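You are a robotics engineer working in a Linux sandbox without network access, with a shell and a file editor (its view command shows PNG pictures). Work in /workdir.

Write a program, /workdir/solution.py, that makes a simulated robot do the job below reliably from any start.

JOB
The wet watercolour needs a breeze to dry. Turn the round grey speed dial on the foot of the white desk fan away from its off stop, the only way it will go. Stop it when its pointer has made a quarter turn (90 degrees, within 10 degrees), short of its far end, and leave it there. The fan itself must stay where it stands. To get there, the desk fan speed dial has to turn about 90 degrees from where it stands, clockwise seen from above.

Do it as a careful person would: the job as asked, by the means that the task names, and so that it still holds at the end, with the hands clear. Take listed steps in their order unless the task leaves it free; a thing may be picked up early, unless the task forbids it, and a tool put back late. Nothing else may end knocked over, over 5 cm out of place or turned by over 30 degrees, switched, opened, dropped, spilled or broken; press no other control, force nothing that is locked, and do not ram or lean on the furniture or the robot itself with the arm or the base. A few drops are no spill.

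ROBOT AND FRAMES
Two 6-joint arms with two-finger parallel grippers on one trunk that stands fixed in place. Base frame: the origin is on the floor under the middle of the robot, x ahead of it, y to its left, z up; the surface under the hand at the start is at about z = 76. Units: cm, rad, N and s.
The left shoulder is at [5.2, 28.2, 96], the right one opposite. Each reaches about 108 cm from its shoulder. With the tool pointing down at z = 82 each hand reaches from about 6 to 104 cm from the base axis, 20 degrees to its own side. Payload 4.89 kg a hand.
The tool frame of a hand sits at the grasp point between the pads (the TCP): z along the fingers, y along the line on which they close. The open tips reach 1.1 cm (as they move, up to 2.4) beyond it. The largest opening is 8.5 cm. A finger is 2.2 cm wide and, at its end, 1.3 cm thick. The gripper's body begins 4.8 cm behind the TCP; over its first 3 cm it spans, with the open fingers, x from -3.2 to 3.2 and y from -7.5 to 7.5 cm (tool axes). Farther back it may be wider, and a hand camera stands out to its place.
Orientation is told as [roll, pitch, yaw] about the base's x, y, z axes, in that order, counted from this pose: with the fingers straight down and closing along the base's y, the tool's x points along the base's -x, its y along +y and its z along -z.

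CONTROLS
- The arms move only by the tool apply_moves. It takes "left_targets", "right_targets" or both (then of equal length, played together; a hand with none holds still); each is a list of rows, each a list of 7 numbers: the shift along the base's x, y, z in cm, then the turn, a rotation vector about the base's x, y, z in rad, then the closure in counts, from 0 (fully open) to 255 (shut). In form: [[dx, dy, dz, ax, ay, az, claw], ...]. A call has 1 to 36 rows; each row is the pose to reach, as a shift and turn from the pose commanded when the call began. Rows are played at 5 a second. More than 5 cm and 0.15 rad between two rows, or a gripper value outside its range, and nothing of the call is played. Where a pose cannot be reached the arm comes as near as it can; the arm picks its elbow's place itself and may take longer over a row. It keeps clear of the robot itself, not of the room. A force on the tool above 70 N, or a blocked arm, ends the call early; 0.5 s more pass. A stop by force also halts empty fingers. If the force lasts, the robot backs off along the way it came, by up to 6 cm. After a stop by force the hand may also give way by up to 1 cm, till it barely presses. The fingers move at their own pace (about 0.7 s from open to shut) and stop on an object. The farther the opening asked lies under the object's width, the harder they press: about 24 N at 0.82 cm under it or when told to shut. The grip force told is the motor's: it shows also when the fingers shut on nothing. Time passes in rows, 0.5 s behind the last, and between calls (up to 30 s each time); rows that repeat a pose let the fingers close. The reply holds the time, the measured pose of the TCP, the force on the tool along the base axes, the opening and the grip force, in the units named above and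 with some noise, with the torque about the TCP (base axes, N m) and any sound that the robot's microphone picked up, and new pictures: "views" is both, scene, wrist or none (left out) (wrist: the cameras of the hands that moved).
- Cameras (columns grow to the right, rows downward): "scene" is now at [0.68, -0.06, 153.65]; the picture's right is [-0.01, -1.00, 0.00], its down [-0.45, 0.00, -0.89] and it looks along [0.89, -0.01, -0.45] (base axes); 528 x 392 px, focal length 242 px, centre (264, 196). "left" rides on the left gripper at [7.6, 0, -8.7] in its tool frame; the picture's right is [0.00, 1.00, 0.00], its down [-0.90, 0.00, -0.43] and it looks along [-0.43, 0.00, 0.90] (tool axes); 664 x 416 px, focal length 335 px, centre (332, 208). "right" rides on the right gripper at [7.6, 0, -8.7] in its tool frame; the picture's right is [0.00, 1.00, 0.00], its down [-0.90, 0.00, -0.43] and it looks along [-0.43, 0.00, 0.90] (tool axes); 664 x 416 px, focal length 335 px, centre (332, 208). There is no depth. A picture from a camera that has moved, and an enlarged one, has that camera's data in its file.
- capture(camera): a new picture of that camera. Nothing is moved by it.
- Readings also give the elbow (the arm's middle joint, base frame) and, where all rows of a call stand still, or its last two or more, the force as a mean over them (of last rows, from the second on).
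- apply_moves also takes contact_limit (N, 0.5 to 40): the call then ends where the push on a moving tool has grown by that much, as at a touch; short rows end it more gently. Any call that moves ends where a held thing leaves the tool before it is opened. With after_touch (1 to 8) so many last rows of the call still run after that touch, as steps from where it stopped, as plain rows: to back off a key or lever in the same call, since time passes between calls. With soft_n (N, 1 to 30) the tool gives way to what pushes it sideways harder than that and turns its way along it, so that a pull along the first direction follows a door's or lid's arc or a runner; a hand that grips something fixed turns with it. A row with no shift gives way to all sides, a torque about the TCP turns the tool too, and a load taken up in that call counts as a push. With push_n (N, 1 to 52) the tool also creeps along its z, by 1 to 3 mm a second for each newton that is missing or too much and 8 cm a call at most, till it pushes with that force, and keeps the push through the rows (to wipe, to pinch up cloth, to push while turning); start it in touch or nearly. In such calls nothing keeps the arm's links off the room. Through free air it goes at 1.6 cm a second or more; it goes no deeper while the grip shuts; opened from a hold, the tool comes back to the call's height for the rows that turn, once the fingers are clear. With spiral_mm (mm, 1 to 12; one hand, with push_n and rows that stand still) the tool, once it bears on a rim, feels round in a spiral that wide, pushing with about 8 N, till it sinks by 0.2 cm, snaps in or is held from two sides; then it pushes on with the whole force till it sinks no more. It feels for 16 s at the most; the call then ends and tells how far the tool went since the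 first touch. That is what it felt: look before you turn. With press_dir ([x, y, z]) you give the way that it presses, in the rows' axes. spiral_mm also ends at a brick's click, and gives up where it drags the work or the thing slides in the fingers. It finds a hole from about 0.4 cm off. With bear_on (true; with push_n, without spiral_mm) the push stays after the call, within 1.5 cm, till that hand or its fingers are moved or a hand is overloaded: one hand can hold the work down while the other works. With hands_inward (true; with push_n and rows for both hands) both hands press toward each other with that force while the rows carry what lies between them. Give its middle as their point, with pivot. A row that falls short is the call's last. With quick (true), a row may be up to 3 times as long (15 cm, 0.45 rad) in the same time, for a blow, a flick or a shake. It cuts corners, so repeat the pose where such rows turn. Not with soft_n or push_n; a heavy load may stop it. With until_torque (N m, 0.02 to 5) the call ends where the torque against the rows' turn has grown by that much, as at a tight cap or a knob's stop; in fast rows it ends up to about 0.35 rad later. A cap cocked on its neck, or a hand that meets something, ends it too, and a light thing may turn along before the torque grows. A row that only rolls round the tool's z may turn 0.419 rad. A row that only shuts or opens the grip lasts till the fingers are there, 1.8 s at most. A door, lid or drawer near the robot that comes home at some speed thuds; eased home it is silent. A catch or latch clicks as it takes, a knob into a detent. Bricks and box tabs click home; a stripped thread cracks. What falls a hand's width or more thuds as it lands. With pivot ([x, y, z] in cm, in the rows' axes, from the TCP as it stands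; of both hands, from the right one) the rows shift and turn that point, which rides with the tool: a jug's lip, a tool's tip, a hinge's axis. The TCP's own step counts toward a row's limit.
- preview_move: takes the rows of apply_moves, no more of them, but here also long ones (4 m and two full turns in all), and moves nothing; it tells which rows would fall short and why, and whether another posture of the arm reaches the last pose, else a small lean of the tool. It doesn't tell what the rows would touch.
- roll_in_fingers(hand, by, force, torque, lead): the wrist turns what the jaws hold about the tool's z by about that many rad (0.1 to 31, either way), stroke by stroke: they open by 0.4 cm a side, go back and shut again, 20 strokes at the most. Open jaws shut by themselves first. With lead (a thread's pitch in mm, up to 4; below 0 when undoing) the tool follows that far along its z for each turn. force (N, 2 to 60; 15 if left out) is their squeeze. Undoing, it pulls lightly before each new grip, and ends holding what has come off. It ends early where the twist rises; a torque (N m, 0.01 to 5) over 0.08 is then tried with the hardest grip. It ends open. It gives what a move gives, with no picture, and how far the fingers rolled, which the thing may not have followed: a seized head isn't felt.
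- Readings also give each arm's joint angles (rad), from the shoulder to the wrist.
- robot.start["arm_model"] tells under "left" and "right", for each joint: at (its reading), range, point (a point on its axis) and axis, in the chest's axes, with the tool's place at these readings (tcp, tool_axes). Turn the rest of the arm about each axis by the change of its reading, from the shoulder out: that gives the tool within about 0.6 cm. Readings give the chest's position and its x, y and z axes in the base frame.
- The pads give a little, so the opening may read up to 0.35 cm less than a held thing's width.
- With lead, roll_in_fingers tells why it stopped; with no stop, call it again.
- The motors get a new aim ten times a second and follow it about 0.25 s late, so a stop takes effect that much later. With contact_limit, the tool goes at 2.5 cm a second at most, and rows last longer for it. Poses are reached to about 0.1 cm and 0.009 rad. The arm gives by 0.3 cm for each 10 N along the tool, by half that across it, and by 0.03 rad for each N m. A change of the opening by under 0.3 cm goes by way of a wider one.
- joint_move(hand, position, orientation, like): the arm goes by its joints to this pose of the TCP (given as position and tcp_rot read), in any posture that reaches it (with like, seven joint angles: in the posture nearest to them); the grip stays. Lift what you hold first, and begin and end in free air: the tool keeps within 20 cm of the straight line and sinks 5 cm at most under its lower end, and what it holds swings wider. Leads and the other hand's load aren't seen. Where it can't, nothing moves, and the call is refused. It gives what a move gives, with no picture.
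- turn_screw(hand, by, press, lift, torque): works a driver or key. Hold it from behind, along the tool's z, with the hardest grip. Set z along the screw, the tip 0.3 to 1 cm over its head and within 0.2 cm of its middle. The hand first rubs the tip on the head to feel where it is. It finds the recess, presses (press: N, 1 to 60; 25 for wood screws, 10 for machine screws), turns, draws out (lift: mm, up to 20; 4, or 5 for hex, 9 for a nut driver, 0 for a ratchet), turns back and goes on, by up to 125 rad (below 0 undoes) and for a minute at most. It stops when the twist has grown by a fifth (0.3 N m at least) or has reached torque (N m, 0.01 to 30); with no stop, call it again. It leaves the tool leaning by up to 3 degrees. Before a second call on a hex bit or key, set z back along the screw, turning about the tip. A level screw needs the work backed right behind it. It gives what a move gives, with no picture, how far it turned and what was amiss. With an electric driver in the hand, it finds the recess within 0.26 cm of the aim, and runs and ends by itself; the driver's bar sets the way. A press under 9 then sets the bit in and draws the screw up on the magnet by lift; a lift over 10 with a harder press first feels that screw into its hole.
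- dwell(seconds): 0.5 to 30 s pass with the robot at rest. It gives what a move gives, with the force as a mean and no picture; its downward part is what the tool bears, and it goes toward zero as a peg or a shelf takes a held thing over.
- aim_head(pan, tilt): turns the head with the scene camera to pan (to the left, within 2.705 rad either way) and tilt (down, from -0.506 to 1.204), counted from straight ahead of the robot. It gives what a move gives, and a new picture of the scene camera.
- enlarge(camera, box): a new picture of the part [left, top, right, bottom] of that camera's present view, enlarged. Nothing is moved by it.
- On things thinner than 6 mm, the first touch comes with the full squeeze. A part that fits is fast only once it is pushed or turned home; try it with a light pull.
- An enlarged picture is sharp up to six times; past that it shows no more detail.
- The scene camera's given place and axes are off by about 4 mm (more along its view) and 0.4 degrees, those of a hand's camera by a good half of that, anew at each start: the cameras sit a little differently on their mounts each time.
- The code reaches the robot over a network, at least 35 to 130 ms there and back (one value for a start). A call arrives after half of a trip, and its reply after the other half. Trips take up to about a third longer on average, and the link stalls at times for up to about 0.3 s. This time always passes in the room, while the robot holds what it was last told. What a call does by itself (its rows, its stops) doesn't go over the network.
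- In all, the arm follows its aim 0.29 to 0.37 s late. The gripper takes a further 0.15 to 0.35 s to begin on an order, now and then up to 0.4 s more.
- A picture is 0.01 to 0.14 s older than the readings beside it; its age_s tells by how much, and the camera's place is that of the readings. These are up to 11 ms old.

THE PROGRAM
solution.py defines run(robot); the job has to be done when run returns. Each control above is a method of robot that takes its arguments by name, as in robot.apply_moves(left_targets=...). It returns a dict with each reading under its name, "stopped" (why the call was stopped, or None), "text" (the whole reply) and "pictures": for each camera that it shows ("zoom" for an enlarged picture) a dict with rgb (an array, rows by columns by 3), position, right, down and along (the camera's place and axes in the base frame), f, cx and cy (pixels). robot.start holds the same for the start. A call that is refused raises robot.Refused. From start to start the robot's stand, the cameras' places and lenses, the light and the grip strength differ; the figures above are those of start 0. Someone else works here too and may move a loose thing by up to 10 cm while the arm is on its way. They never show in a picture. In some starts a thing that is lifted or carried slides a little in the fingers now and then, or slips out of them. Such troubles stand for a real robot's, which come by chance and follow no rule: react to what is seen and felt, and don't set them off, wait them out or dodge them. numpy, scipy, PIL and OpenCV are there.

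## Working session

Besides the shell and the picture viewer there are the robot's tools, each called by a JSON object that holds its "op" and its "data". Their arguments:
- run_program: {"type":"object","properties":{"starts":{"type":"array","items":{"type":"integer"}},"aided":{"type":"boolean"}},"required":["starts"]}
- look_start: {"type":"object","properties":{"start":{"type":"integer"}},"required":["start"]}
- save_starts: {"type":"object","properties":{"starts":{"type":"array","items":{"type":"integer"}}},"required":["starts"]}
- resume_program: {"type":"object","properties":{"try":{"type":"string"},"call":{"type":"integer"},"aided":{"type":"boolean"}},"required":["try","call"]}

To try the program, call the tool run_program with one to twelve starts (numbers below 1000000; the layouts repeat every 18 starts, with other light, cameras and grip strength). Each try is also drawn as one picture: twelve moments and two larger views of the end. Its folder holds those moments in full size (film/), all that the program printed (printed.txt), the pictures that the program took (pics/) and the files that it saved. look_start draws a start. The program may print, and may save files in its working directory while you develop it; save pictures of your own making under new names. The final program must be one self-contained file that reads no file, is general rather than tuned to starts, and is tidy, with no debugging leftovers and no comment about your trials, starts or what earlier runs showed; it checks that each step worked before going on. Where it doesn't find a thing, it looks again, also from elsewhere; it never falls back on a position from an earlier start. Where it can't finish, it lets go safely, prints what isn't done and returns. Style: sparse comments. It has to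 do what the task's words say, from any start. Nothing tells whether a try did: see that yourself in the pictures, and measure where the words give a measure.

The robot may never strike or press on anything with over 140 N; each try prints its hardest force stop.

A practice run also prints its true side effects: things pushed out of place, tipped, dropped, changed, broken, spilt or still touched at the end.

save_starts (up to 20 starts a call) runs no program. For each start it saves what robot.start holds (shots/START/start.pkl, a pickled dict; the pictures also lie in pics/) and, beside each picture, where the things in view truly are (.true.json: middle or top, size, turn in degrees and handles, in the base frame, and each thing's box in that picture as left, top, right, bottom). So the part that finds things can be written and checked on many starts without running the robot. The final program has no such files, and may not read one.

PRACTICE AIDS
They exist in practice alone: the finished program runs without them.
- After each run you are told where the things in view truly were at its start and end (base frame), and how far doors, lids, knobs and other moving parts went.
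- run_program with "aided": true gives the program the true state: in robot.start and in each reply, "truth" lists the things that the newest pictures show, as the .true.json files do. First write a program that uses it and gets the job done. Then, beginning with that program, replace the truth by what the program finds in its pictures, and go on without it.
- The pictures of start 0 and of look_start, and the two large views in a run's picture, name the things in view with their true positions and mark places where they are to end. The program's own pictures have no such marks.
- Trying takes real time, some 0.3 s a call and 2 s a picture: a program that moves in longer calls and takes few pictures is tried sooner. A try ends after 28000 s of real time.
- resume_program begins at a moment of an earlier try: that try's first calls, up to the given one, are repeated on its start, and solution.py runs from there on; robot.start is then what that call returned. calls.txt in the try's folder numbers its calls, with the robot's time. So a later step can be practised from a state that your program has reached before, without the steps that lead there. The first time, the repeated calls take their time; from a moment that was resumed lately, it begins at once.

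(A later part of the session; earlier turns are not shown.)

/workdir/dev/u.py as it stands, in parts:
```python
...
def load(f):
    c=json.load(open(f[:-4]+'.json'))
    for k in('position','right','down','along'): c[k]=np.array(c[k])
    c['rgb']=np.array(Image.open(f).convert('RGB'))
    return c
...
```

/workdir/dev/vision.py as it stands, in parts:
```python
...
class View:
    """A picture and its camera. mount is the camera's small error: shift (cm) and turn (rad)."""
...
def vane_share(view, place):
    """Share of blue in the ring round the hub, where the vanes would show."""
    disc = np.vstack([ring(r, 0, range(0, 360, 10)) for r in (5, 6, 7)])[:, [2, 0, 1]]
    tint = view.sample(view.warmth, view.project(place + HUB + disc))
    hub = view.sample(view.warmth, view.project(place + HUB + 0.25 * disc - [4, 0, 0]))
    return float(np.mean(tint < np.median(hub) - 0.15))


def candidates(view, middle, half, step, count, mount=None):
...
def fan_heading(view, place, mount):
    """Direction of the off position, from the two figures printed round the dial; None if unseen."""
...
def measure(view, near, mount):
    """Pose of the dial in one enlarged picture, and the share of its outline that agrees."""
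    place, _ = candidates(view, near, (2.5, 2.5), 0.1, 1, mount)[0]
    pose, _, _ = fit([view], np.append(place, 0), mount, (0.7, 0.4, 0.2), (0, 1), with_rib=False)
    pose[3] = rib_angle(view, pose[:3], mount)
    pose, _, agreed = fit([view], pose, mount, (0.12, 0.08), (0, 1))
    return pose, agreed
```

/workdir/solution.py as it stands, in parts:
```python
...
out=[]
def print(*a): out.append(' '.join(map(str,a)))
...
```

```bash
cd /workdir; cat > dev/t6.py <<'E'
import sys,pickle,time,glob,json;sys.path.insert(0,'dev')
from vision import *
np.set_printoptions(precision=2,suppress=True,linewidth=220)
def test(pic,d,name):
    v=View(pic);t=time.time()
    c=candidates(v,np.array([80,0,79.6]),(35,45),0.4,8)
    print(name,'%.2fs'%(time.time()-t),' | '.join('%s%.0f,%.0f s%.2f v%.2f'%('*' if np.linalg.norm(p-d)<3 else '',p[0],p[1],s,vane_share(v,p)) for p,s in c[:6]))
for s in range(18):
    v0=pickle.load(open('shots/%d/start.pkl'%s,'rb'))
    T=json.load(open(glob.glob('shots/%d/pics/*scene*.true.json'%s)[0]))
    d=np.array([t for t in T['things'] if 'dial' in t['name']][0]['pivot'])
    test(v0['pictures']['scene'],d,s)
for f in sorted(glob.glob('runs/007_start*/log.pkl')):
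    log=pickle.load(open(f,'rb'))
    d=np.array(log[1]['truth']['pivot'])
    test(log[0]['full'],d,f[5:16])
E
python dev/t6.py
python - <<'E'
import pickle,glob,numpy as np
from PIL import Image
T=[]
for f in sorted(glob.glob('/workdir/runs/007_start*/log.pkl'))[:6]:
    log=pickle.load(open(f,'rb'))
    T.append(log[0]['zoom']['rgb'])
print(T[0].shape)
Image.fromarray(np.vstack([np.hstack(T[i*3:i*3+3]) for i in range(2)])).save('/workdir/dev/a.png')
E
```

```text
0 0.42s 101,32 s0.58 v0.00 | 94,-40 s0.56 v0.19 | 94,-26 s0.52 v0.00 | 109,34 s0.43 v0.00 | *86,-0 s0.38 v0.44 | 101,-27 s0.34 v0.00
1 0.28s *90,5 s0.56 v0.44 | 98,-40 s0.38 v0.00 | 55,-35 s0.30 v0.04 | 55,-39 s0.23 v0.00 | 72,-30 s0.22 v0.32 | 90,45 s0.11 v0.00
2 0.26s 98,-31 s0.57 v0.00 | 101,45 s0.55 v0.00 | 101,28 s0.42 v0.00 | *91,-0 s0.37 v0.42 | 109,30 s0.32 v0.00 | 56,-45 s0.29 v0.09
3 0.26s 110,32 s0.52 v0.00 | 101,31 s0.51 v0.00 | 101,-26 s0.50 v0.00 | 102,-43 s0.49 v0.00 | *87,0 s0.41 v0.49 | 52,-44 s0.22 v0.88
4 0.25s 94,-37 s0.49 v0.00 | *91,5 s0.44 v0.38 | 96,-20 s0.43 v0.00 | 103,-21 s0.33 v0.00 | 102,-40 s0.29 v0.00 | 109,-31 s0.28 v0.00
5 0.24s 84,45 s0.54 v0.00 | 85,29 s0.48 v0.00 | *92,-1 s0.44 v0.42 | 91,31 s0.40 v0.00 | 56,-41 s0.21 v0.04 | 95,42 s0.19 v0.00
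6 0.25s 89,41 s0.59 v0.00 | 91,25 s0.45 v0.00 | *86,-1 s0.42 v0.48 | 51,-45 s0.30 v0.00 | 97,26 s0.29 v0.00 | 51,-41 s0.27 v0.00
7 0.25s 83,36 s0.52 v0.00 | 98,-37 s0.52 v0.00 | *91,5 s0.43 v0.44 | 89,38 s0.35 v0.00 | 56,-40 s0.33 v0.07 | 56,-35 s0.28 v0.07
8 0.27s 111,-35 s0.58 v0.00 | 87,41 s0.57 v0.00 | *94,1 s0.41 v0.44 | 95,44 s0.30 v0.00 | 57,-44 s0.24 v0.06 | 76,-35 s0.14 v0.42
9 0.21s 88,30 s0.51 v0.00 | *92,5 s0.42 v0.44 | 87,45 s0.34 v0.00 | 83,-15 s0.31 v0.00 | 95,32 s0.30 v0.00 | 57,-41 s0.26 v0.00
10 0.21s 101,36 s0.60 v0.00 | *92,-0 s0.55 v0.45 | 103,37 s0.49 v0.00 | 109,39 s0.38 v0.00 | 57,-45 s0.27 v0.00 | 75,-35 s0.14 v0.00
11 0.18s 85,42 s0.56 v0.04 | *92,5 s0.45 v0.44 | 95,-24 s0.45 v0.00 | 85,27 s0.40 v0.00 | 95,-40 s0.38 v0.00 | 91,28 s0.36 v0.00
12 0.16s 101,35 s0.58 v0.00 | 110,-45 s0.47 v0.00 | 109,38 s0.43 v0.00 | 110,-28 s0.40 v0.00 | *91,-1 s0.38 v0.46 | 56,-45 s0.23 v0.00
13 0.17s 107,41 s0.57 v0.00 | 102,-34 s0.57 v0.00 | *91,5 s0.44 v0.45 | 57,-41 s0.38 v0.12 | 107,-34 s0.29 v0.00 | 113,-36 s0.24 v0.00
14 0.18s 103,-29 s0.53 v0.00 | 94,37 s0.50 v0.00 | *92,-1 s0.46 v0.51 | 102,21 s0.40 v0.00 | 101,40 s0.34 v0.05 | 95,20 s0.34 v0.00
15 0.17s 98,45 s0.55 v0.00 | *91,0 s0.53 v0.47 | 108,29 s0.40 v0.00 | 99,27 s0.38 v0.00 | 82,-22 s0.35 v0.00 | 88,-23 s0.27 v0.00
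16 0.22s *92,-1 s0.50 v0.47 | 104,44 s0.49 v0.00 | 83,-25 s0.48 v0.00 | 106,26 s0.42 v0.00 | 89,-26 s0.28 v0.00 | 115,28 s0.24 v0.00
17 0.16s *95,-1 s0.51 v0.41 | 110,-32 s0.46 v0.00 | 95,35 s0.45 v0.00 | 103,38 s0.31 v0.00 | 77,-37 s0.16 v0.14 | 57,-45 s0.14 v0.00
007_start1/ 0.24s 98,-37 s0.55 v0.00 | *90,5 s0.39 v0.44 | 55,-39 s0.32 v0.00 | 73,-31 s0.22 v0.33 | 103,-37 s0.17 v0.00 | 55,-35 s0.14 v0.08
007_start10 0.27s 101,35 s0.56 v0.00 | *92,-0 s0.48 v0.44 | 109,37 s0.45 v0.00 | 57,-45 s0.29 v0.08 | 56,-40 s0.17 v0.04 | 74,-35 s0.14 v0.00
007_start11 0.31s 83,43 s0.56 v0.04 | 94,-39 s0.54 v0.00 | 94,-22 s0.54 v0.00 | 85,27 s0.45 v0.00 | *92,5 s0.41 v0.39 | 88,44 s0.37 v0.19
007_start12 0.31s 101,34 s0.53 v0.00 | 110,-31 s0.51 v0.00 | 109,36 s0.46 v0.00 | *91,-1 s0.43 v0.45 | 56,-45 s0.23 v0.03 | 56,-41 s0.13 v0.03
007_start2/ 0.31s 99,-30 s0.56 v0.00 | 108,-32 s0.49 v0.00 | 103,30 s0.49 v0.00 | *91,-0 s0.43 v0.44 | 112,32 s0.42 v0.00 | 99,-45 s0.31 v0.00
007_start3/ 0.46s 101,-23 s0.56 v0.00 | *88,0 s0.53 v0.46 | 101,-41 s0.52 v0.00 | 100,32 s0.44 v0.00 | 109,34 s0.37 v0.00 | 111,-45 s0.30 v0.00
007_start4/ 0.31s 94,-39 s0.50 v0.00 | *92,5 s0.45 v0.40 | 95,-22 s0.44 v0.00 | 56,-40 s0.23 v0.03 | 102,-42 s0.19 v0.00 | 109,-33 s0.19 v0.00
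007_start5/ 0.31s 85,45 s0.57 v0.00 | *92,-1 s0.48 v0.40 | 86,29 s0.47 v0.00 | 93,31 s0.36 v0.00 | 57,-45 s0.29 v0.06 | 95,-44 s0.25 v0.00
007_start6/ 0.31s 89,44 s0.60 v0.00 | 90,27 s0.46 v0.00 | *85,-1 s0.43 v0.46 | 97,29 s0.38 v0.00 | 51,-45 s0.33 v0.90 | 102,40 s0.29 v0.00
007_start7/ 0.23s 83,37 s0.59 v0.00 | 99,-35 s0.58 v0.00 | *91,5 s0.39 v0.46 | 89,40 s0.32 v0.00 | 56,-40 s0.29 v0.01 | 56,-35 s0.21 v0.13
007_start8/ 0.19s 85,40 s0.60 v0.00 | 107,-36 s0.50 v0.00 | 110,-36 s0.46 v0.00 | *93,1 s0.44 v0.46 | 93,43 s0.36 v0.00 | 57,-44 s0.28 v0.08
007_start9/ 0.24s 89,44 s0.56 v0.00 | 89,28 s0.46 v0.00 | *92,5 s0.44 v0.45 | 83,-17 s0.40 v0.00 | 101,40 s0.35 v0.00 | 57,-41 s0.30 v0.07
(392, 528, 3)
```

View /workdir/dev/a.png

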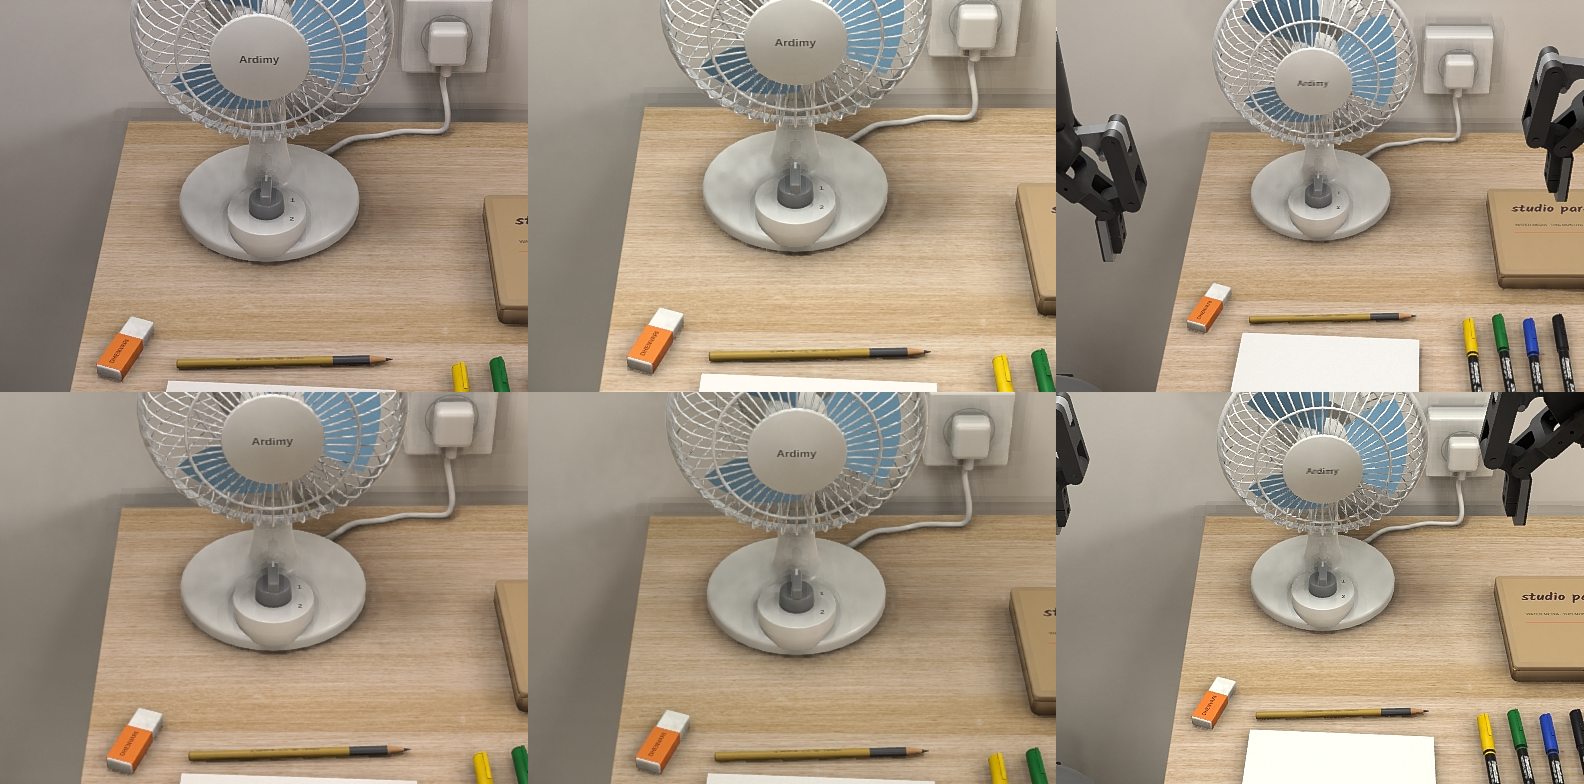

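```bash
cd /workdir; cat > dev/t7.py <<'E'
import sys,pickle,time,glob,json;sys.path.insert(0,'dev')
from vision import *
from PIL import Image
np.set_printoptions(precision=2,suppress=True,linewidth=220)
Z=np.zeros(6)
T=[]
for f in sorted(glob.glob('runs/007_start*/log.pkl')):
    log=pickle.load(open(f,'rb'))
    d=np.array(log[1]['truth']['pivot'])
    v=View(log[0]['zoom'])
    c=candidates(v,d+[1,1,0],(5,5),0.2,2)
    pose,ag=measure(v,c[0][0],Z)
    print(f[5:16],'scene zoom',c[0][0]-d,'%.2f %.2f v%.2f'%(c[0][1],c[1][1],vane_share(v,c[0][0])),pose-[*d,0],'%.2f'%ag,fan_heading(v,pose[:3],Z))
    for l in log[1:]:
        if l['tag'] in('far','near0','near+','near-'):
            v=View(l['full']);t=time.time()
            c=candidates(v,d+[3,-4,0],(15,15),0.3,3)
            print('      ',l['tag'],'%.2fs'%(time.time()-t),' | '.join('%s s%.2f v%.2f'%(p[:2]-d[:2],s,vane_share(v,p)) for p,s in c))
    if len(T)<4: T+= [log[1]['full']['rgb'],log[7]['full']['rgb']]
Image.fromarray(np.vstack([np.hstack(T[i*2:i*2+2]) for i in range(2)])).save('dev/a.png')
E
python dev/t7.py
```

```text
007_start1/ scene zoom [-1.4  0.6  0. ] 0.53 -0.23 v0.25 [-0.62  0.07  0.   -0.8 ] 0.87 -0.3941077261438295
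       far 0.07s [-0.9  0.8] s0.47 v0.30 | [10.8 10.1] s0.26 v0.05 | [ 12.9 -13.3] s0.23 v0.28
       near- 0.07s [-0.3  0.8] s0.40 v0.00 | [-11.7 -15.1] s0.24 v0.00 | [ 16.2 -17.5] s0.11 v0.04
       near+ 0.07s [-1.2 -0.1] s0.53 v0.00 | [17.1  5.3] s0.18 v0.11 | [-7.2 -2.8] s0.04 v0.00
       near0 0.07s [-0.6  0.8] s0.38 v0.00 | [-7.5  0.5] s0.04 v0.00 | [18.   0.5] s0.03 v0.00
       near0 0.07s [-0.6  0.8] s0.41 v0.00 | [18.   0.8] s0.11 v0.00 | [-7.5  0.8] s0.04 v0.00
007_start10 scene zoom [0. 0. 0.] 0.59 -0.38 v0.26 [ 1.04 -0.13  0.   -0.1 ] 0.83 -0.5638297995174071
       far 0.07s [-0.3  0.8] s0.52 v0.30 | [10.8 10.1] s0.31 v0.05 | [ 15.6 -14.2] s0.22 v0.00
       near- 0.05s [0.3 0.8] s0.48 v0.00 | [ 17.1 -18.1] s0.35 v0.05 | [-11.4 -15.4] s0.21 v0.00
       near+ 0.07s [-0.6  0.2] s0.60 v0.00 | [-6.6 -2.2] s0.08 v0.00 | [18.   5.6] s0.02 v0.17
       near0 0.07s [-0.3  0.8] s0.48 v0.00 | [-6.9  0.5] s0.08 v0.00 | [ -2.7 -16.6] s0.03 v0.00
       near0 0.07s [-0.3 -0.4] s0.47 v0.00 | [-6.9  1.1] s0.08 v0.00 | [ -2.1 -16.6] s0.03 v0.00
007_start11 scene zoom [-0.2  0.8  0. ] 0.54 -0.36 v0.49 [ 0.63  0.4   0.   -0.9 ] 0.81 None
       far 0.04s [-0.9  0.5] s0.44 v0.31 | [9.9 9.5] s0.31 v0.06 | [ 13.8 -14.2] s0.22 v0.29
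       near- 0.04s [-0.3  0.8] s0.41 v0.00 | [ 14.4 -16.9] s0.33 v0.03 | [-11.7 -14.5] s0.20 v0.00
       near+ 0.05s [-0.9 -0.1] s0.53 v0.00 | [16.8  5. ] s0.15 v0.10 | [-6.9 -2.8] s0.06 v0.00
       near0 0.04s [-0.9  0.5] s0.42 v0.00 | [17.4 -0.4] s0.18 v0.00 | [-7.2  1.1] s0.05 v0.00
       near0 0.04s [-0.9  0.5] s0.42 v0.00 | [17.4 -0.4] s0.13 v0.00 | [-7.2  1.1] s0.06 v0.00
007_start12 scene zoom [-0.8 -0.2  0. ] 0.56 -0.28 v0.27 [ 0.02 -0.55  0.   -0.7 ] 0.86 None
       far 0.04s [-0.9  0.2] s0.47 v0.31 | [9.9 8.9] s0.33 v0.06 | [ 13.2 -14.2] s0.21 v0.30
       near- 0.04s [-0.6  0.5] s0.44 v0.00 | [ 14.4 -17.2] s0.24 v0.04 | [-11.7 -15.4] s0.19 v0.00
       near+ 0.04s [-0.9 -0.7] s0.53 v0.00 | [18.   4.7] s0.11 v0.17 | [-6.9 -3.1] s0.05 v0.00
       near0 0.04s [-0.6  0.2] s0.47 v0.00 | [18.  -9.1] s0.41 v0.00 | [18.   8.6] s0.27 v0.06
       near0 0.04s [17.7 -9.4] s0.45 v0.00 | [-0.9  0.2] s0.45 v0.00 | [17.7  8.3] s0.29 v0.00
007_start2/ scene zoom [-1.6  0.2  0. ] 0.55 -0.14 v0.26 [-0.83 -0.26  0.   -1.8 ] 0.71 -0.3190006837716055
       far 0.05s [-0.9  0.5] s0.45 v0.31 | [9.9 9.2] s0.30 v0.07 | [ 13.5 -14.2] s0.26 v0.31
       near- 0.04s [0.3 0.5] s0.46 v0.00 | [ 14.1 -16.6] s0.31 v0.04 | [-11.7 -14.5] s0.24 v0.00
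       near+ 0.06s [-0.9 -0.7] s0.50 v0.00 | [17.1  4.1] s0.08 v0.13 | [-7.5 -2.2] s0.02 v0.00
       near0 0.08s [-0.6  0.5] s0.46 v0.00 | [18.  -8.8] s0.35 v0.01 | [18.   8.9] s0.35 v0.00
       near0 0.08s [-0.6  0.5] s0.43 v0.00 | [18.  -8.8] s0.36 v0.00 | [18.   9.2] s0.31 v0.01
007_start3/ scene zoom [0. 0. 0.] 0.55 -0.36 v0.51 [ 1.11  0.02  0.   -0.7 ] 0.82 -0.6272662020869575
       far 0.04s [0.  0.5] s0.51 v0.34 | [12.6 10.1] s0.25 v0.04 | [ 16.2 -15.7] s0.25 v0.00
       near- 0.04s [0.  0.5] s0.42 v0.00 | [-11.7 -15.7] s0.28 v0.00 | [ 17.4 -19. ] s0.25 v0.04
       near+ 0.04s [-0.6 -0.1] s0.57 v0.00 | [18.  5.] s0.08 v0.12 | [-6.6 -2.8] s0.06 v0.00
       near0 0.04s [-0.3  0.5] s0.45 v0.00 | [-6.9  1.1] s0.04 v0.00 | [ 3.6 -0.1] s-0.00 v0.00
       near0 0.04s [-0.6 -0.1] s0.48 v0.00 | [-7.2  0.2] s0.05 v0.00 | [ -2.4 -17.2] s0.01 v0.00
007_start4/ scene zoom [-1.   0.2  0. ] 0.50 -0.27 v0.43 [-0.15 -0.18  0.   -0.3 ] 0.78 None
       far 0.04s [-0.6  0.5] s0.47 v0.30 | [10.2  8.6] s0.19 v0.04 | [ 13.2 -14.5] s0.18 v0.30
       near- 0.04s [-0.3  0.8] s0.42 v0.00 | [ 14.4 -17.2] s0.32 v0.00 | [-11.7 -15.1] s0.26 v0.00
       near+ 0.05s [-0.6 -0.4] s0.51 v0.00 | [18.  5.] s0.07 v0.14 | [-6.9 -2.2] s0.03 v0.00
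       near0 0.04s [-0.6  0.5] s0.45 v0.00 | [18.  -9.7] s0.21 v0.04 | [17.7  0.2] s0.13 v0.00
       near0 0.04s [-0.6  0.5] s0.45 v0.00 | [18.  -9.7] s0.25 v0.01 | [17.7  0.2] s0.11 v0.00
007_start5/ scene zoom [-0.4 -0.6  0. ] 0.58 -0.32 v0.29 [ 0.58 -0.57  0.   -0.3 ] 0.80 None
       far 0.04s [-1.2  0.2] s0.48 v0.25 | [9.3 9.8] s0.41 v0.06 | [ 12.3 -12.4] s0.26 v0.33
       near- 0.04s [-0.3  0.8] s0.37 v0.00 | [-11.7 -14.8] s0.25 v0.00 | [ 15.6 -16.6] s0.18 v0.04
       near+ 0.04s [-1.2 -0.1] s0.56 v0.00 | [17.1  5.3] s0.14 v0.11 | [-6.9 -2.2] s0.09 v0.00
       near0 0.04s [-0.9 -0.4] s0.44 v0.00 | [18.   9.5] s0.32 v0.04 | [18.  -8.2] s0.23 v0.04
       near0 0.07s [-0.9 -0.4] s0.43 v0.00 | [18.   9.8] s0.15 v0.06 | [18.  -8.5] s0.11 v0.06
007_start6/ scene zoom [-1.2  0.   0. ] 0.54 -0.21 v0.36 [-0.38 -0.41  0.   -0.2 ] 0.86 -0.38470303061069444
       far 0.07s [-1.2  0.5] s0.46 v0.30 | [8.7 8.6] s0.35 v0.05 | [ 11.1 -13.9] s0.16 v0.31
       near- 0.08s [-0.9  0.8] s0.45 v0.00 | [-12.  -14.8] s0.20 v0.00 | [ 13.2 -16.6] s0.14 v0.03
       near+ 0.08s [-1.2 -0.7] s0.48 v0.00 | [17.1  4.7] s0.10 v0.19 | [18.  -0.4] s0.05 v0.03
       near0 0.07s [17.4 -9.4] s0.47 v0.00 | [-1.5 -0.1] s0.44 v0.00 | [18.   8.6] s0.39 v0.01
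       near0 0.07s [17.7 -9.4] s0.46 v0.04 | [ 0.3 -0.1] s0.41 v0.00 | [18.   8.6] s0.36 v0.00
007_start7/ scene zoom [-0.4 -0.8  0. ] 0.51 -0.24 v0.22 [ 0.55 -0.34  0.   -0.5 ] 0.85 -0.027527027590053876
       far 0.07s [-0.3  0.5] s0.44 v0.31 | [ 15.9 -14.8] s0.33 v0.00 | [12.6  9.5] s0.16 v0.03
       near- 0.07s [0.  0.5] s0.41 v0.00 | [ 17.4 -19. ] s0.27 v0.03 | [-11.7 -15.4] s0.24 v0.00
       near+ 0.07s [-0.3 -0.4] s0.52 v0.00 | [18.   5.3] s0.10 v0.12 | [-6.6 -2.5] s0.04 v0.00
       near0 0.07s [-0.3  0.5] s0.44 v0.00 | [-7.5 -0.4] s0.05 v0.00 | [ -2.1 -16.6] s0.01 v0.00
       near0 0.07s [-0.6  0.5] s0.40 v0.00 | [-7.5 -0.4] s0.05 v0.00 | [ -2.4 -16.9] s-0.00 v0.00
007_start8/ scene zoom [0.2 1.8 0. ] 0.55 -0.31 v0.49 [0.98 1.4  0.   5.5 ] 0.80 None
       far 0.04s [-1.2 -0.1] s0.48 v0.27 | [9.3 8. ] s0.35 v0.06 | [ 11.4 -13.6] s0.19 v0.30
       near- 0.04s [-0.3  0.5] s0.37 v0.00 | [-11.7 -14.8] s0.23 v0.00 | [ 11.7 -16. ] s0.20 v0.05
       near+ 0.04s [-0.9 -0.4] s0.58 v0.00 | [17.4  4.7] s0.11 v0.14 | [-6.9 -2.5] s0.11 v0.00
       near0 0.05s [-0.9 -0.1] s0.44 v0.00 | [17.4 -8.8] s0.41 v0.02 | [18.   8.3] s0.31 v0.02
       near0 0.04s [ 0.9 -0.1] s0.44 v0.00 | [18.  -8.8] s0.40 v0.04 | [18.   8.3] s0.26 v0.06
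007_start9/ scene zoom [-0.2 -0.6  0. ] 0.55 -0.27 v0.34 [ 0.91 -0.51  0.    1.1 ] 0.85 1.4924718277329703
       far 0.07s [-0.3  0.8] s0.48 v0.29 | [ 16.8 -14.2] s0.38 v0.00 | [12.3 10.4] s0.29 v0.03
       near- 0.07s [0.3 0.8] s0.39 v0.00 | [ 17.7 -18.1] s0.27 v0.02 | [-11.4 -15.7] s0.25 v0.00
       near+ 0.07s [-0.3 -0.4] s0.54 v0.00 | [18.   5.6] s0.13 v0.07 | [-6.9 -2.2] s0.04 v0.00
       near0 0.07s [-0.6  0.2] s0.43 v0.00 | [-7.2  0.5] s0.06 v0.00 | [ 9.6 -2.8] s0.00 v0.00
       near0 0.07s [0.  0.8] s0.42 v0.00 | [-6.9  1.1] s0.05 v0.00 | [ 9.6 -2.8] s0.01 v0.00
```

View /workdir/dev/a.png

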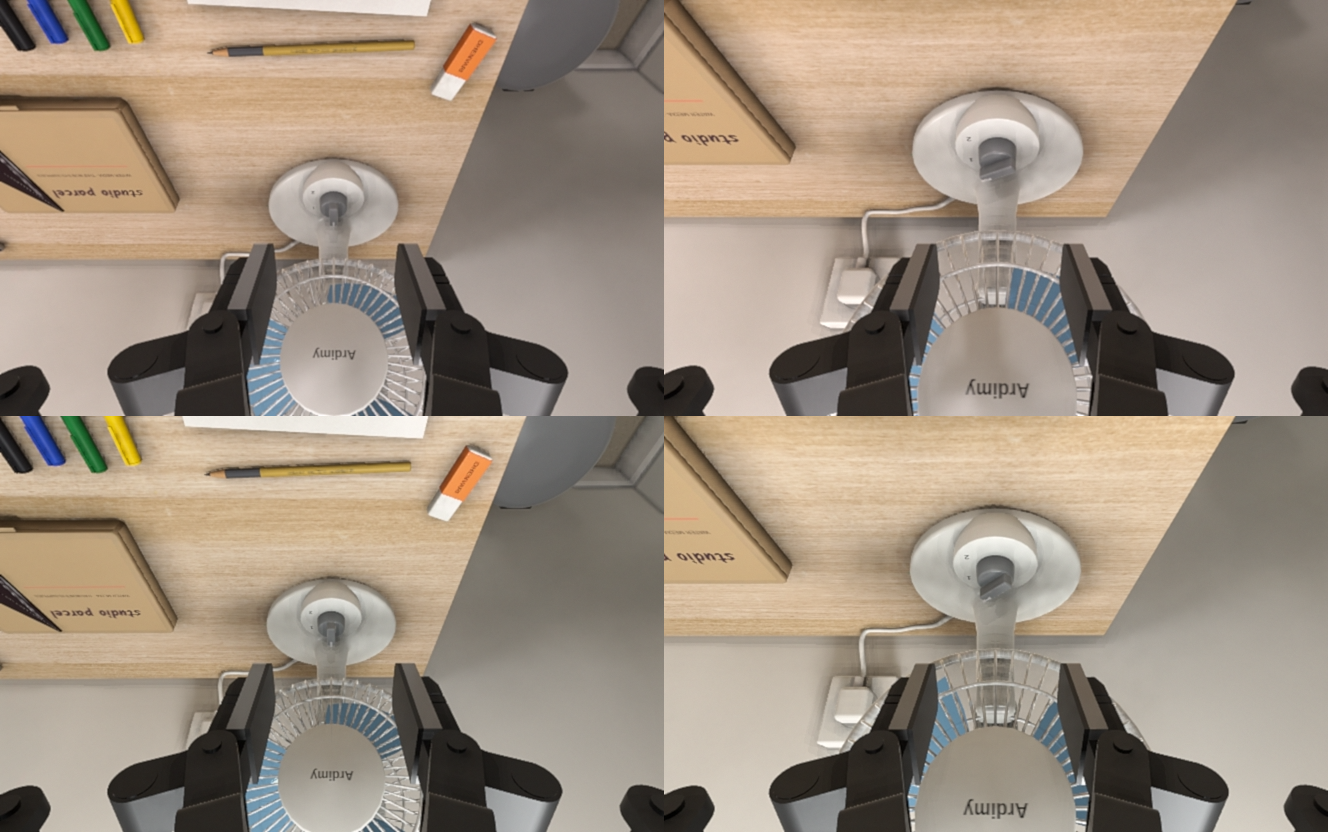

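```bash
cd /workdir; cat > dev/final.py <<'E'
"""Turns the speed dial of the desk fan a quarter turn clockwise, in short strokes checked by eye."""
import cv2
import numpy as np
from scipy.ndimage import gaussian_filter1d, map_coordinates, maximum_filter
from scipy.optimize import least_squares
from scipy.spatial.transform import Rotation

# Lengths are in cm, angles in degrees. The dial's place is the middle of its base.
QUARTER, SLACK, BREEZE_LIMIT = 90.0, 8.5, 96.5
LONGEST_STROKE = 56.0
ROUNDS = 12

DESK_MIDDLE, DESK_HALF = np.array([80.0, 0.0, 76.0]), (35, 55)
DIAL_OVER_DESK = np.array([0.0, 0.0, 3.6])
BODY_PROFILE = ((1.59, 0.0), (1.5, 1.26), (1.45, 1.4), (1.34, 1.46))  # radius, height
RIB_HALF, RIB_MIDDLE, RIB_ROUND = np.array([1.48, 0.42, 0.54]), 2.0, 0.12
RIB_SPAN = (1.5, 2.5)
HUB = np.array([1.0, 0.0, 17.6])
MARK_ANGLES = (60.0, 120.0)

FINGERS_DOWN = np.diag([-1.0, 1.0, -1.0])
CAMERA_ON_TOOL = np.array([7.6, 0.0, -8.7])
PARK = {"left": np.array([48.0, 38.0, 112.0]), "right": np.array([48.0, -38.0, 112.0])}
OPEN, SHUT = 115, 200
GRIP_SLOPE, GRIP_POINT, STAND_OFF = 35.0, np.array([-0.75, 0.0, 2.55]), 7.0
HELD_WIDTHS, FREE_WIDTH = (2.7, 3.5), 4.2

# Azimuth, slope of the tool, the camera's distance and height from the dial, roll.
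HIGH_VIEW = (0, 65, 43, 38, 0)
FAR_VIEW = (0, 65, 29, 25, 0)
SIDE_VIEWS = ((-20, 58, 24, 19, 45), (20, 58, 24, 19, -45))
NEAR_VIEWS = ((0, 55, 22, 18, 0), (25, 55, 22, 18, 0), (-25, 55, 22, 18, 0))


class Setback(Exception):
    """A step did not work."""


def yaw(degrees):
    return Rotation.from_euler("z", degrees, degrees=True).as_matrix()


def ring(radius, height, degrees):
    a = np.radians(np.asarray(degrees, float))
    return np.stack([radius * np.cos(a), radius * np.sin(a), np.full_like(a, height)], -1)


def wrap(degrees, period=360.0):
    return (degrees + period / 2) % period - period / 2


def rib_points():
    corners = np.array([[x, y, z] for x in (-1, 1) for y in (-1, 1) for z in (-1, 1)])
    ball = np.vstack([ring(np.cos(e), np.sin(e), range(0, 360, 30)) for e in np.radians(range(-90, 91, 30))])
    points = (corners * (RIB_HALF - RIB_ROUND))[:, None] + RIB_ROUND * ball
    return points.reshape(-1, 3) + [0, 0, RIB_MIDDLE]


BODY = np.vstack([ring(r, z, range(0, 360, 6)) for r, z in BODY_PROFILE])
RIB = rib_points()
VANE_RING = HUB + np.vstack([ring(r, 0, range(0, 360, 5)) for r in (5, 6, 7)])[:, [2, 0, 1]]


class View:
    """A picture and its camera. mount is the camera's small error: shift (cm) and turn (rad)."""

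    def __init__(self, picture, position):
        self.position = np.asarray(position, float)
        self.axes = np.array([picture[k] for k in ("right", "down", "along")], float)
        self.f = picture["f"]
        self.centre = np.array([picture["cx"], picture["cy"]], float)
        logs = np.log(cv2.GaussianBlur(np.asarray(picture["rgb"], np.float32), (0, 0), 0.7) + 8)
        self.size = np.array(logs.shape[1::-1])
        self.light = logs.mean(2)
        self.warmth = logs[..., 0] - logs[..., 2]

    def project(self, points, mount=None):
        q = (np.asarray(points) - self.position) @ self.axes.T
        if mount is not None:
            q = q + mount[:3] + np.cross(mount[3:], q)
        return self.centre + self.f * q[..., :2] / np.maximum(q[..., 2:], 1e-3)

    @staticmethod
    def sample(layer, pixels):
        return map_coordinates(layer, [pixels[..., 1] - 0.5, pixels[..., 0] - 0.5], order=1, cval=np.nan)

    def scale(self, point):
        return self.f / ((point - self.position) @ self.axes[2])

    def bearing(self, point):
        d = point - self.position
        return np.degrees(np.arctan2(d[1], d[0]))


def dial_likeness(view, places):
    """Scores places for a grey knob on an evenly white boss and foot."""
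    turn = yaw(view.bearing(places.mean(0))).T

    def look(points):
        pixels = view.project(places[:, None] + points @ turn)
        return view.sample(view.light, pixels), view.sample(view.warmth, pixels)

    knob, knob_tint = look(np.vstack([ring(0.9, 0.7, range(0, 360, 60)), [[0, 0, 0.7]]]))
    boss, boss_tint = look(ring(2.6, 0, range(90, 271, 30)))
    foot, foot_tint = look(ring(5.2, -1.8, [65, 85, 275, 295]))
    contrast = np.minimum(np.sort(boss, 1)[:, :3].mean(1), foot.mean(1) + 0.2) - knob.mean(1)
    tint = np.hstack([knob_tint, boss_tint, foot_tint]).std(1)
    uneven = knob.std(1) + boss.std(1) + foot.std(1)
    return np.nan_to_num(np.minimum(contrast, 1.6 - contrast) - 2 * tint - 0.5 * uneven, nan=-9)


def candidates(view, middle, half, step):
    """Places round middle that look like the dial, the best first."""
    xs, ys = (np.arange(-h, h + step, step) for h in half)
    grid = np.stack(np.meshgrid(xs, ys, [0.0], indexing="ij"), -1)[:, :, 0] + middle
    score = dial_likeness(view, grid.reshape(-1, 3)).reshape(grid.shape[:2])
    peak = (score == maximum_filter(score, int(4 / step) | 1)) & (score > 0.15)
    return list(grid[peak][np.argsort(-score[peak])])


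def vane_tints(view, place, heading):
    """Warmth of the ring that the vanes sweep, against the white boss."""
    white = np.median(view.sample(view.warmth, view.project(place + ring(2.6, 0, range(90, 271, 30)))))
    return np.nan_to_num(view.sample(view.warmth, view.project(place + VANE_RING @ yaw(heading).T)) - white)


def placed(points, pose):
    return points @ yaw(pose[3]).T + pose[:3]


def outline(view, pose, mount, with_rib):
    """Model points on the dial's outline in this view, and their outward normals."""
    parts = []
    for points in (BODY, RIB):
        pixels = view.project(placed(points, pose), mount).astype(np.float32)
        hull = cv2.convexHull(pixels, returnPoints=False)[:, 0]
        parts.append((points[hull], pixels[hull]))
    scale = view.scale(pose[:3])
    model, normals = [], []
    for (points, pixels), (_, other) in zip(parts, parts[::-1] if with_rib else parts[1:]):
        sides = np.roll(pixels, -1, 0) - pixels
        lengths = np.linalg.norm(sides, axis=1) + 1e-9
        ends = np.cumsum(lengths)
        along = np.arange(0, ends[-1] - 1e-3, 0.1 * scale)
        i = np.searchsorted(ends, along, side="right")
        t = (1 - (ends[i] - along) / lengths[i])[:, None]
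        point = points[i] * (1 - t) + points[(i + 1) % len(points)] * t
        pixel = pixels[i] + sides[i] * t
        normal = sides[i][:, ::-1] * [1, -1] / lengths[i, None]
        normal *= np.sign(((pixel - pixels.mean(0)) * normal).sum(1))[:, None]
        if with_rib:
            keep = [cv2.pointPolygonTest(other, tuple(map(float, p)), True) < -0.08 * scale for p in pixel]
        else:
            keep = point[:, 2] < 1.0
        model.append(point[keep])
        normals.append(normal[keep])
    return np.vstack(model), np.vstack(normals)


def find_edges(view, pixels, normals, reach, blur):
    """The strongest dark-to-light step along each normal: its place and its height."""
    steps = np.arange(-int(reach) - 3, int(reach) + 4)
    profile = view.sample(view.light, pixels[:, None] + steps[:, None] * normals[:, None])
    slope = np.nan_to_num(gaussian_filter1d(profile, blur, axis=1, order=1, mode="nearest"))
    weighted = slope * (1 - 0.5 * (steps / steps[-1]) ** 2)
    k = weighted[:, 1:-1].argmax(1) + 1
    a, b, c = (slope[np.arange(len(k)), k + j] for j in (-1, 0, 1))
    offset = steps[k] + np.clip(0.5 * (c - a) / np.maximum(2 * b - a - c, 1e-6), -1, 1)
    return pixels + offset[:, None] * normals, b * blur * 2.5


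def fit(views, pose, mount, reaches, free=(0, 1), with_rib=True):
    """Fits the outline to the pictures; free indexes x, y, z, rib angle and the six of the mount.

    Gives the pose, the mount and the share of the outline that agrees in the worst picture.
    """
    state = np.concatenate([pose, mount])
    prior = np.concatenate([pose, np.zeros(6)])
    spread = np.array([9, 9, 1, 90, 0.2, 0.2, 0.3, 0.004, 0.004, 0.004])
    free = list(free)

    def match(view, reach):
        model, normals = outline(view, state[:4], state[4:], with_rib)
        scale = view.scale(state[:3])
        pixels = view.project(placed(model, state[:4]), state[4:])
        edges, height = find_edges(view, pixels, normals, reach * scale, max(1.0, 0.02 * scale))
        return view, model, normals / scale, edges, np.clip(height / 0.15, 0, 1)

    def misses(trial, matches):
        for view, model, normals, edges, strength in matches:
            yield ((view.project(placed(model, trial[:4]), trial[4:]) - edges) * normals).sum(1), strength

    def residuals(values, matches, soft):
        trial = state.copy()
        trial[free] = values
        robust = [np.arcsinh(miss / soft) * soft * strength / 0.05 for miss, strength in misses(trial, matches)]
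        return np.concatenate(robust + [((trial - prior) / spread)[free]])

    for reach in reaches:
        matches = [match(view, reach) for view in views]
        state[free] = least_squares(residuals, state[free], x_scale=spread[free], max_nfev=12,
                                    args=(matches, reach / 5)).x
    agreed = min(np.mean((np.abs(miss) < 0.05) & (strength > 0.4)) for miss, strength in misses(state, matches))
    return state[:4], state[4:], agreed


def rib_angle(view, place, mount):
    """Direction (modulo 180) in which the rib's long edges run straightest."""
    grid = np.meshgrid(np.arange(-1.2, 1.21, 0.05), np.arange(-0.66, 0.67, 0.015), RIB_SPAN, indexing="ij")
    strip = np.stack(grid, -1)

    def straightness(angle):
        light = view.sample(view.light, view.project(place + strip @ yaw(angle).T, mount))
        slope = np.nan_to_num(gaussian_filter1d(light, 1.0, axis=1, order=1, mode="nearest"))
        return (np.tanh(slope / 0.03).mean(0) ** 2).sum()

    best = max(np.arange(-90.0, 90.0, 1.5), key=straightness)
    return max(best + np.arange(-2, 2.01, 0.1), key=straightness)


def off_direction(view, place, mount):
    """Direction of the off position, from the two figures printed round the dial; None if unseen."""
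    step = 0.5
    angles = view.bearing(place) + np.arange(35, 325, step)
    polar = np.stack([view.sample(view.light, view.project(place + ring(r, 0, angles), mount))
                      for r in np.arange(2.2, 2.9, 0.03)])
    polar = np.nan_to_num(polar).astype(np.float32)
    paper = cv2.morphologyEx(polar, cv2.MORPH_CLOSE, np.ones((1, int(22 / step) | 1), np.uint8))
    ink = np.maximum(paper - polar - 0.12, 0).mean(0)
    blobs = gaussian_filter1d(ink, 4 / step)
    gap = int((MARK_ANGLES[1] - MARK_ANGLES[0]) / step)
    pairs = np.minimum(blobs[:-gap], blobs[gap:])
    k = int(pairs.argmax())
    if pairs[k] < 0.01:
        return None
    found = [np.average(angles, weights=ink * (np.abs(angles - angles[j]) < 12)) for j in (k, k + gap)]
    return wrap(np.mean(found) + np.mean(MARK_ANGLES))


def measure(view, near, mount):
    """Place and rib angle of the dial in one enlarged picture; None if it isn't there."""
    for place in candidates(view, near, (2.5, 2.5), 0.1)[:1]:
        pose, _, _ = fit([view], np.append(place, 0), mount, (0.7, 0.4, 0.2), with_rib=False)
        pose[3] = rib_angle(view, pose[:3], mount)
        pose, _, agreed = fit([view], pose, mount, (0.12, 0.08))
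        if agreed > 0.6:
            return pose
    return None


def tool_axes(azimuth, slope):
    return Rotation.from_euler("yz", [slope - 90, azimuth], degrees=True).as_matrix() @ FINGERS_DOWN


def view_pose(place, heading, view):
    azimuth, slope, distance, height, roll = view
    sight = yaw(heading + azimuth) @ [distance, 0, -height]
    rolled = Rotation.from_rotvec(sight / np.linalg.norm(sight) * np.radians(roll)).as_matrix()
    axes = rolled @ tool_axes(heading + azimuth, slope)
    return place - sight - axes @ CAMERA_ON_TOOL, axes


def grip_pose(place, azimuth, short=0.0):
    axes = tool_axes(azimuth, GRIP_SLOPE)
    return place + yaw(azimuth) @ GRIP_POINT - short * axes[:, 2], axes


class Arm:
    def __init__(self, robot, side):
        self.robot, self.side, self.claw = robot, side, OPEN
        self.note(robot.start)

    def note(self, reply):
        self.position = np.array(reply[self.side + "_position"], float)
        self.axes = Rotation.from_euler("xyz", reply[self.side + "_tcp_rot"]).as_matrix() @ FINGERS_DOWN
        self.width = reply[self.side + "_gripper_width"]

    def play(self, steps, **guards):
        rows = [[*map(float, step), self.claw] for step in steps + steps[-1:]]
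        reply = self.robot.apply_moves(**{self.side + "_targets": rows}, **guards)
        self.note(reply)
        if reply["stopped"]:
            raise Setback(f"the {self.side} arm was stopped ({reply['stopped']})")

    def move(self, position, axes, **guards):
        shift = position - self.position
        turn = Rotation.from_matrix(axes @ self.axes.T).as_rotvec()
        count = int(max(np.linalg.norm(shift) / 3.5, np.linalg.norm(turn) / 0.12)) + 1
        self.play([np.append(shift, turn) * i / count for i in range(1, count + 1)], **guards)
        if np.linalg.norm(position - self.position) > 1.5:
            raise Setback(f"the {self.side} arm fell short of its aim")

    def turn_about(self, place, degrees):
        arm = self.position - place
        angles = np.linspace(0, degrees, int(abs(degrees) / 5) + 3)[1:]
        self.play([np.append(yaw(a) @ arm - arm, [0, 0, np.radians(a)]) for a in angles], until_torque=0.25)

    def set_claw(self, claw):
        self.claw = claw
        self.play([np.zeros(6)] * 3)

    def let_go(self):
        for claw in (OPEN, OPEN - 20):
            if self.width < FREE_WIDTH or self.claw == SHUT:
                self.set_claw(claw)
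        if self.width < FREE_WIDTH:
            raise Setback("the fingers did not open")

    def back_out(self, **guards):
        self.let_go()
        self.move(self.position - STAND_OFF * self.axes[:, 2], self.axes, **guards)

    def park(self):
        if np.linalg.norm(self.position - PARK[self.side]) > 2:
            self.move(PARK[self.side], FINGERS_DOWN)


class DialJob:
    def __init__(self, robot):
        self.robot = robot
        self.arms = {side: Arm(robot, side) for side in PARK}
        self.arm = None
        self.pose = None  # x, y, z and the rib's direction
        self.mount = np.zeros(6)
        self.heading = None  # where the pointer points at the off stop
        self.turned = 0.0
        self.near_view = None
        self.surveyed = False
        self.close_by = False

    @property
    def place(self):
        return self.pose[:3]

    def view_of(self, camera, reply, name):
        picture = reply["pictures"][name]
        if camera == "scene":
            return View(picture, picture["position"])
        # Placed by the tool's reading, so that what is seen and where the fingers go share one frame.
        arm = self.arms[camera]
        return View(picture, arm.position + arm.axes @ CAMERA_ON_TOOL)

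    def capture(self, camera):
        self.robot.dwell(seconds=0.5)
        reply = self.robot.capture(camera=camera)
        for arm in self.arms.values():
            arm.note(reply)
        return self.view_of(camera, reply, camera)

    def enlarge(self, camera, wide, place, times=5):
        half = wide.size / times / 2
        middle = np.clip(wide.project(place + [0, 0, 0.8]), half, wide.size - half)
        box = [int(v) for v in (*(middle - half), *(middle + half))]
        return self.view_of(camera, self.robot.enlarge(camera=camera, box=box), "zoom")

    def spot(self, camera, middle, half):
        """Searches a stretch of the desk for the dial; places with vanes above them go first."""
        wide = self.capture(camera)
        places = candidates(wide, middle, half, 0.4)
        places.sort(key=lambda place: not 0.15 < np.mean(vane_tints(wide, place, 0) < -0.15) < 0.7)
        for place in places[:3]:
            pose = measure(self.enlarge(camera, wide, place), place, np.zeros(6))
            if pose is not None:
                return pose
        return None

    def search_desk(self):
        middle = DESK_MIDDLE + DIAL_OVER_DESK
        for arm in self.arms.values():
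            arm.park()
        for pan, tilt in ((0, 0.65), (0.4, 0.55), (-0.4, 0.55)):
            self.robot.aim_head(pan=pan, tilt=tilt)
            pose = self.spot("scene", middle, DESK_HALF)
            if pose is not None:
                return pose
        for side, arm in self.arms.items():
            arm.move(*view_pose(middle + [0, PARK[side][1] / 3, 0], 0, HIGH_VIEW))
            pose = self.spot(side, middle, DESK_HALF)
            arm.park()
            if pose is not None:
                return pose
        raise Setback("the dial was not found")

    def spot_from_afar(self):
        self.arm.move(*view_pose(self.place, self.heading or 0, FAR_VIEW))
        return self.spot(self.arm.side, self.place, (13, 13))

    def look(self, view):
        """An enlarged picture from one of the viewing poses, and the dial's pose in it."""
        self.close_by = True
        self.arm.move(*view_pose(self.place, self.heading, view), contact_limit=5)
        picture = self.enlarge(self.arm.side, self.capture(self.arm.side), self.place)
        pose = measure(picture, self.place, self.mount)
        if pose is None or np.linalg.norm(pose[:3] - self.place) > 2:
            raise Setback("the dial is not where it was seen")
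        return picture, pose

    def survey(self):
        """Finds the dial, and fixes its place and the camera's error from several sides."""
        pose = self.spot_from_afar() if self.arm else None
        if pose is None:
            self.pose = self.search_desk()
            self.arm = self.arms["left" if self.place[1] > -8 else "right"]
            self.mount = np.zeros(6)
            pose = self.spot_from_afar()
        if pose is None:
            raise Setback("the hand's camera did not find the dial")
        self.pose = pose
        self.heading = wrap(pose[3] + self.turned, 180)
        pictures, poses = zip(*(self.look(view) for view in (FAR_VIEW, *SIDE_VIEWS, NEAR_VIEWS[0])))
        pose, mount, agreed = fit(pictures, poses[-1], self.mount, (0.6, 0.4, 0.2, 0.1, 0.08),
                                  free=(0, 1, 2, 4, 5, 6, 7, 8, 9))
        if agreed < 0.6:
            raise Setback("the pictures of the dial disagree")
        self.pose, self.mount, self.surveyed = pose, mount, True

    def read_dial(self):
        """Measures how far the pointer stands from the off position."""
        for view in NEAR_VIEWS:
            self.near_view, self.pose = self.look(view)
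            heading = off_direction(self.near_view, self.place, self.mount)
            if heading is not None:
                self.heading = heading
                break
        self.turned = wrap(self.heading - self.pose[3] - 60, 180) + 60

    def vanes_run(self):
        first, *later = (vane_tints(self.capture(self.arm.side), self.place, self.heading) for _ in range(3))
        return any(np.mean(np.abs(tints - first) > 0.3) > 0.02 for tints in later)

    def reach_dial(self, azimuth):
        arm = self.arm
        arm.move(*grip_pose(self.place, azimuth, STAND_OFF), contact_limit=5)
        picture = self.enlarge(arm.side, self.capture(arm.side), self.place, 4)
        pose, _, agreed = fit([self.near_view, picture], self.pose, self.mount, (0.3, 0.15, 0.08))
        if agreed < 0.5:
            raise Setback("the dial is not before the fingers")
        self.pose = pose
        arm.move(*grip_pose(self.place, azimuth, 1.5), contact_limit=3)
        position, axes = grip_pose(self.place, azimuth)
        for _ in range(4):
            arm.move(position, axes, contact_limit=3)
            if np.linalg.norm(position - arm.position) < 0.08:
                break

    def stroke(self, degrees):
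        """Grips the dial from under the cage, turns it clockwise, lets go and backs out."""
        self.reach_dial(self.heading + degrees / 2)
        self.arm.set_claw(SHUT)
        if not HELD_WIDTHS[0] < self.arm.width < HELD_WIDTHS[1]:
            raise Setback("the fingers did not close on the dial")
        self.arm.turn_about(self.place, -degrees)
        self.turned += degrees
        self.arm.back_out(contact_limit=5)

    def advance(self):
        """Reads the dial and makes the stroke that is due. True when none is."""
        if not self.surveyed:
            self.survey()
        self.read_dial()
        print(f"The pointer stands at {self.turned:.1f} degrees.")
        if abs(self.turned - QUARTER) > SLACK:
            goal = QUARTER
        elif self.vanes_run():
            print("Done: the dial has made its quarter turn and the fan runs.")
            return True
        elif self.turned < BREEZE_LIMIT - 0.5:
            # Between two speeds the motor may be off: go on, but within the tolerance.
            goal = BREEZE_LIMIT
        else:
            print("The dial has made its quarter turn, but the vanes stand still.")
            return True
        self.stroke(np.clip(goal - self.turned, -LONGEST_STROKE, LONGEST_STROKE))
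        return False

    def withdraw(self):
        if self.close_by:
            self.arm.back_out()
            self.arm.move(*view_pose(self.place, self.heading, FAR_VIEW), contact_limit=8)
            self.close_by = False

    def work(self):
        for _ in range(ROUNDS):
            try:
                if self.advance():
                    return
            except Setback as setback:
                print(f"Looking again: {setback}.")
                self.surveyed = False
                self.withdraw()
        raise Setback("no attempts are left")


def run(robot):
    job = DialJob(robot)
    try:
        job.work()
    except (Setback, robot.Refused) as trouble:
        print(f"Not done: {trouble}. The dial has turned about {job.turned:.0f} of {QUARTER:.0f} degrees.")
    finally:
        try:
            job.withdraw()
            for arm in job.arms.values():
                arm.park()
        except (Setback, robot.Refused) as trouble:
            print(f"The arms are not parked: {trouble}.")
E
cat > dev/tail_log.py <<'E'


import pickle, time
_run = run
class Spy:
    def __init__(s, robot):
        s._r = robot; s.start = robot.start; s.Refused = robot.Refused; s.log = []; s.lines = []
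    def __getattr__(s, name):
        f = getattr(s._r, name)
        def call(**k):
            r = f(**k)
            s.log.append((name, k, {a: b for a, b in r.items() if a != 'arm_model'}))
            if name == 'apply_moves':
                h = 'left' if 'left_targets' in k else 'right'
                s.lines.append('%.1f %s n=%d %s p=%s F=%s T=%s w=%s g=%s %s %s' % (r['t'], h, len(k[h + '_targets']), {a: b for a, b in k.items() if 'targets' not in a}, r[h + '_position'], r[h + '_ft_force'], r[h + '_wrist_torque'], r[h + '_gripper_width'], r[h + '_grasp_force'], r['stopped'], [l for l in r['text'].split('\n') if 'heard' in l]))
            return r
        return call
_fit = fit
def fit(views, pose, mount, reaches, free=(0, 1), with_rib=True):
    o = _fit(views, pose, mount, reaches, free, with_rib)
    if with_rib: SPY.lines.append('   fit n=%d %s %s agreed %.2f' % (len(views), np.round(o[0], 2), np.round(o[1][:3], 2), o[2]))
    return o
_vt = vane_tints
def run(robot):
    global SPY
    SPY = Spy(robot)
    try:
        _run(SPY)
    finally:
        open('trace.txt', 'w').write('\n'.join(SPY.lines))
        pickle.dump(SPY.log, open('log.pkl', 'wb'))
E
cat dev/final.py dev/tail_log.py > solution.py; python -c "
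import solution as s, numpy as np
from scipy.spatial.transform import Rotation as R
R0=np.diag([-1.,1,-1])
print(np.abs(s.tool_axes(20,35)-(R.from_euler('z',np.radians(20))*R.from_euler('y',-(np.pi/2-np.radians(35)))).as_matrix()@R0).max())
for v in (s.HIGH_VIEW,s.FAR_VIEW,*s.SIDE_VIEWS,*s.NEAR_VIEWS): print(s.view_pose(np.array([86.8,0,79.6]),0,v)[0])
"
```

```text
3.3306690738754696e-16
[ 54.36471806   0.         112.92702104]
[68.36471806  0.         99.92702104]
[72.88836678  1.87655423 94.27681021]
[72.88836678 -1.87655423 94.27681021]
[76.01567053  0.         94.83255813]
[77.02607823 -4.55765457 94.83255813]
[77.02607823  4.55765457 94.83255813]
```

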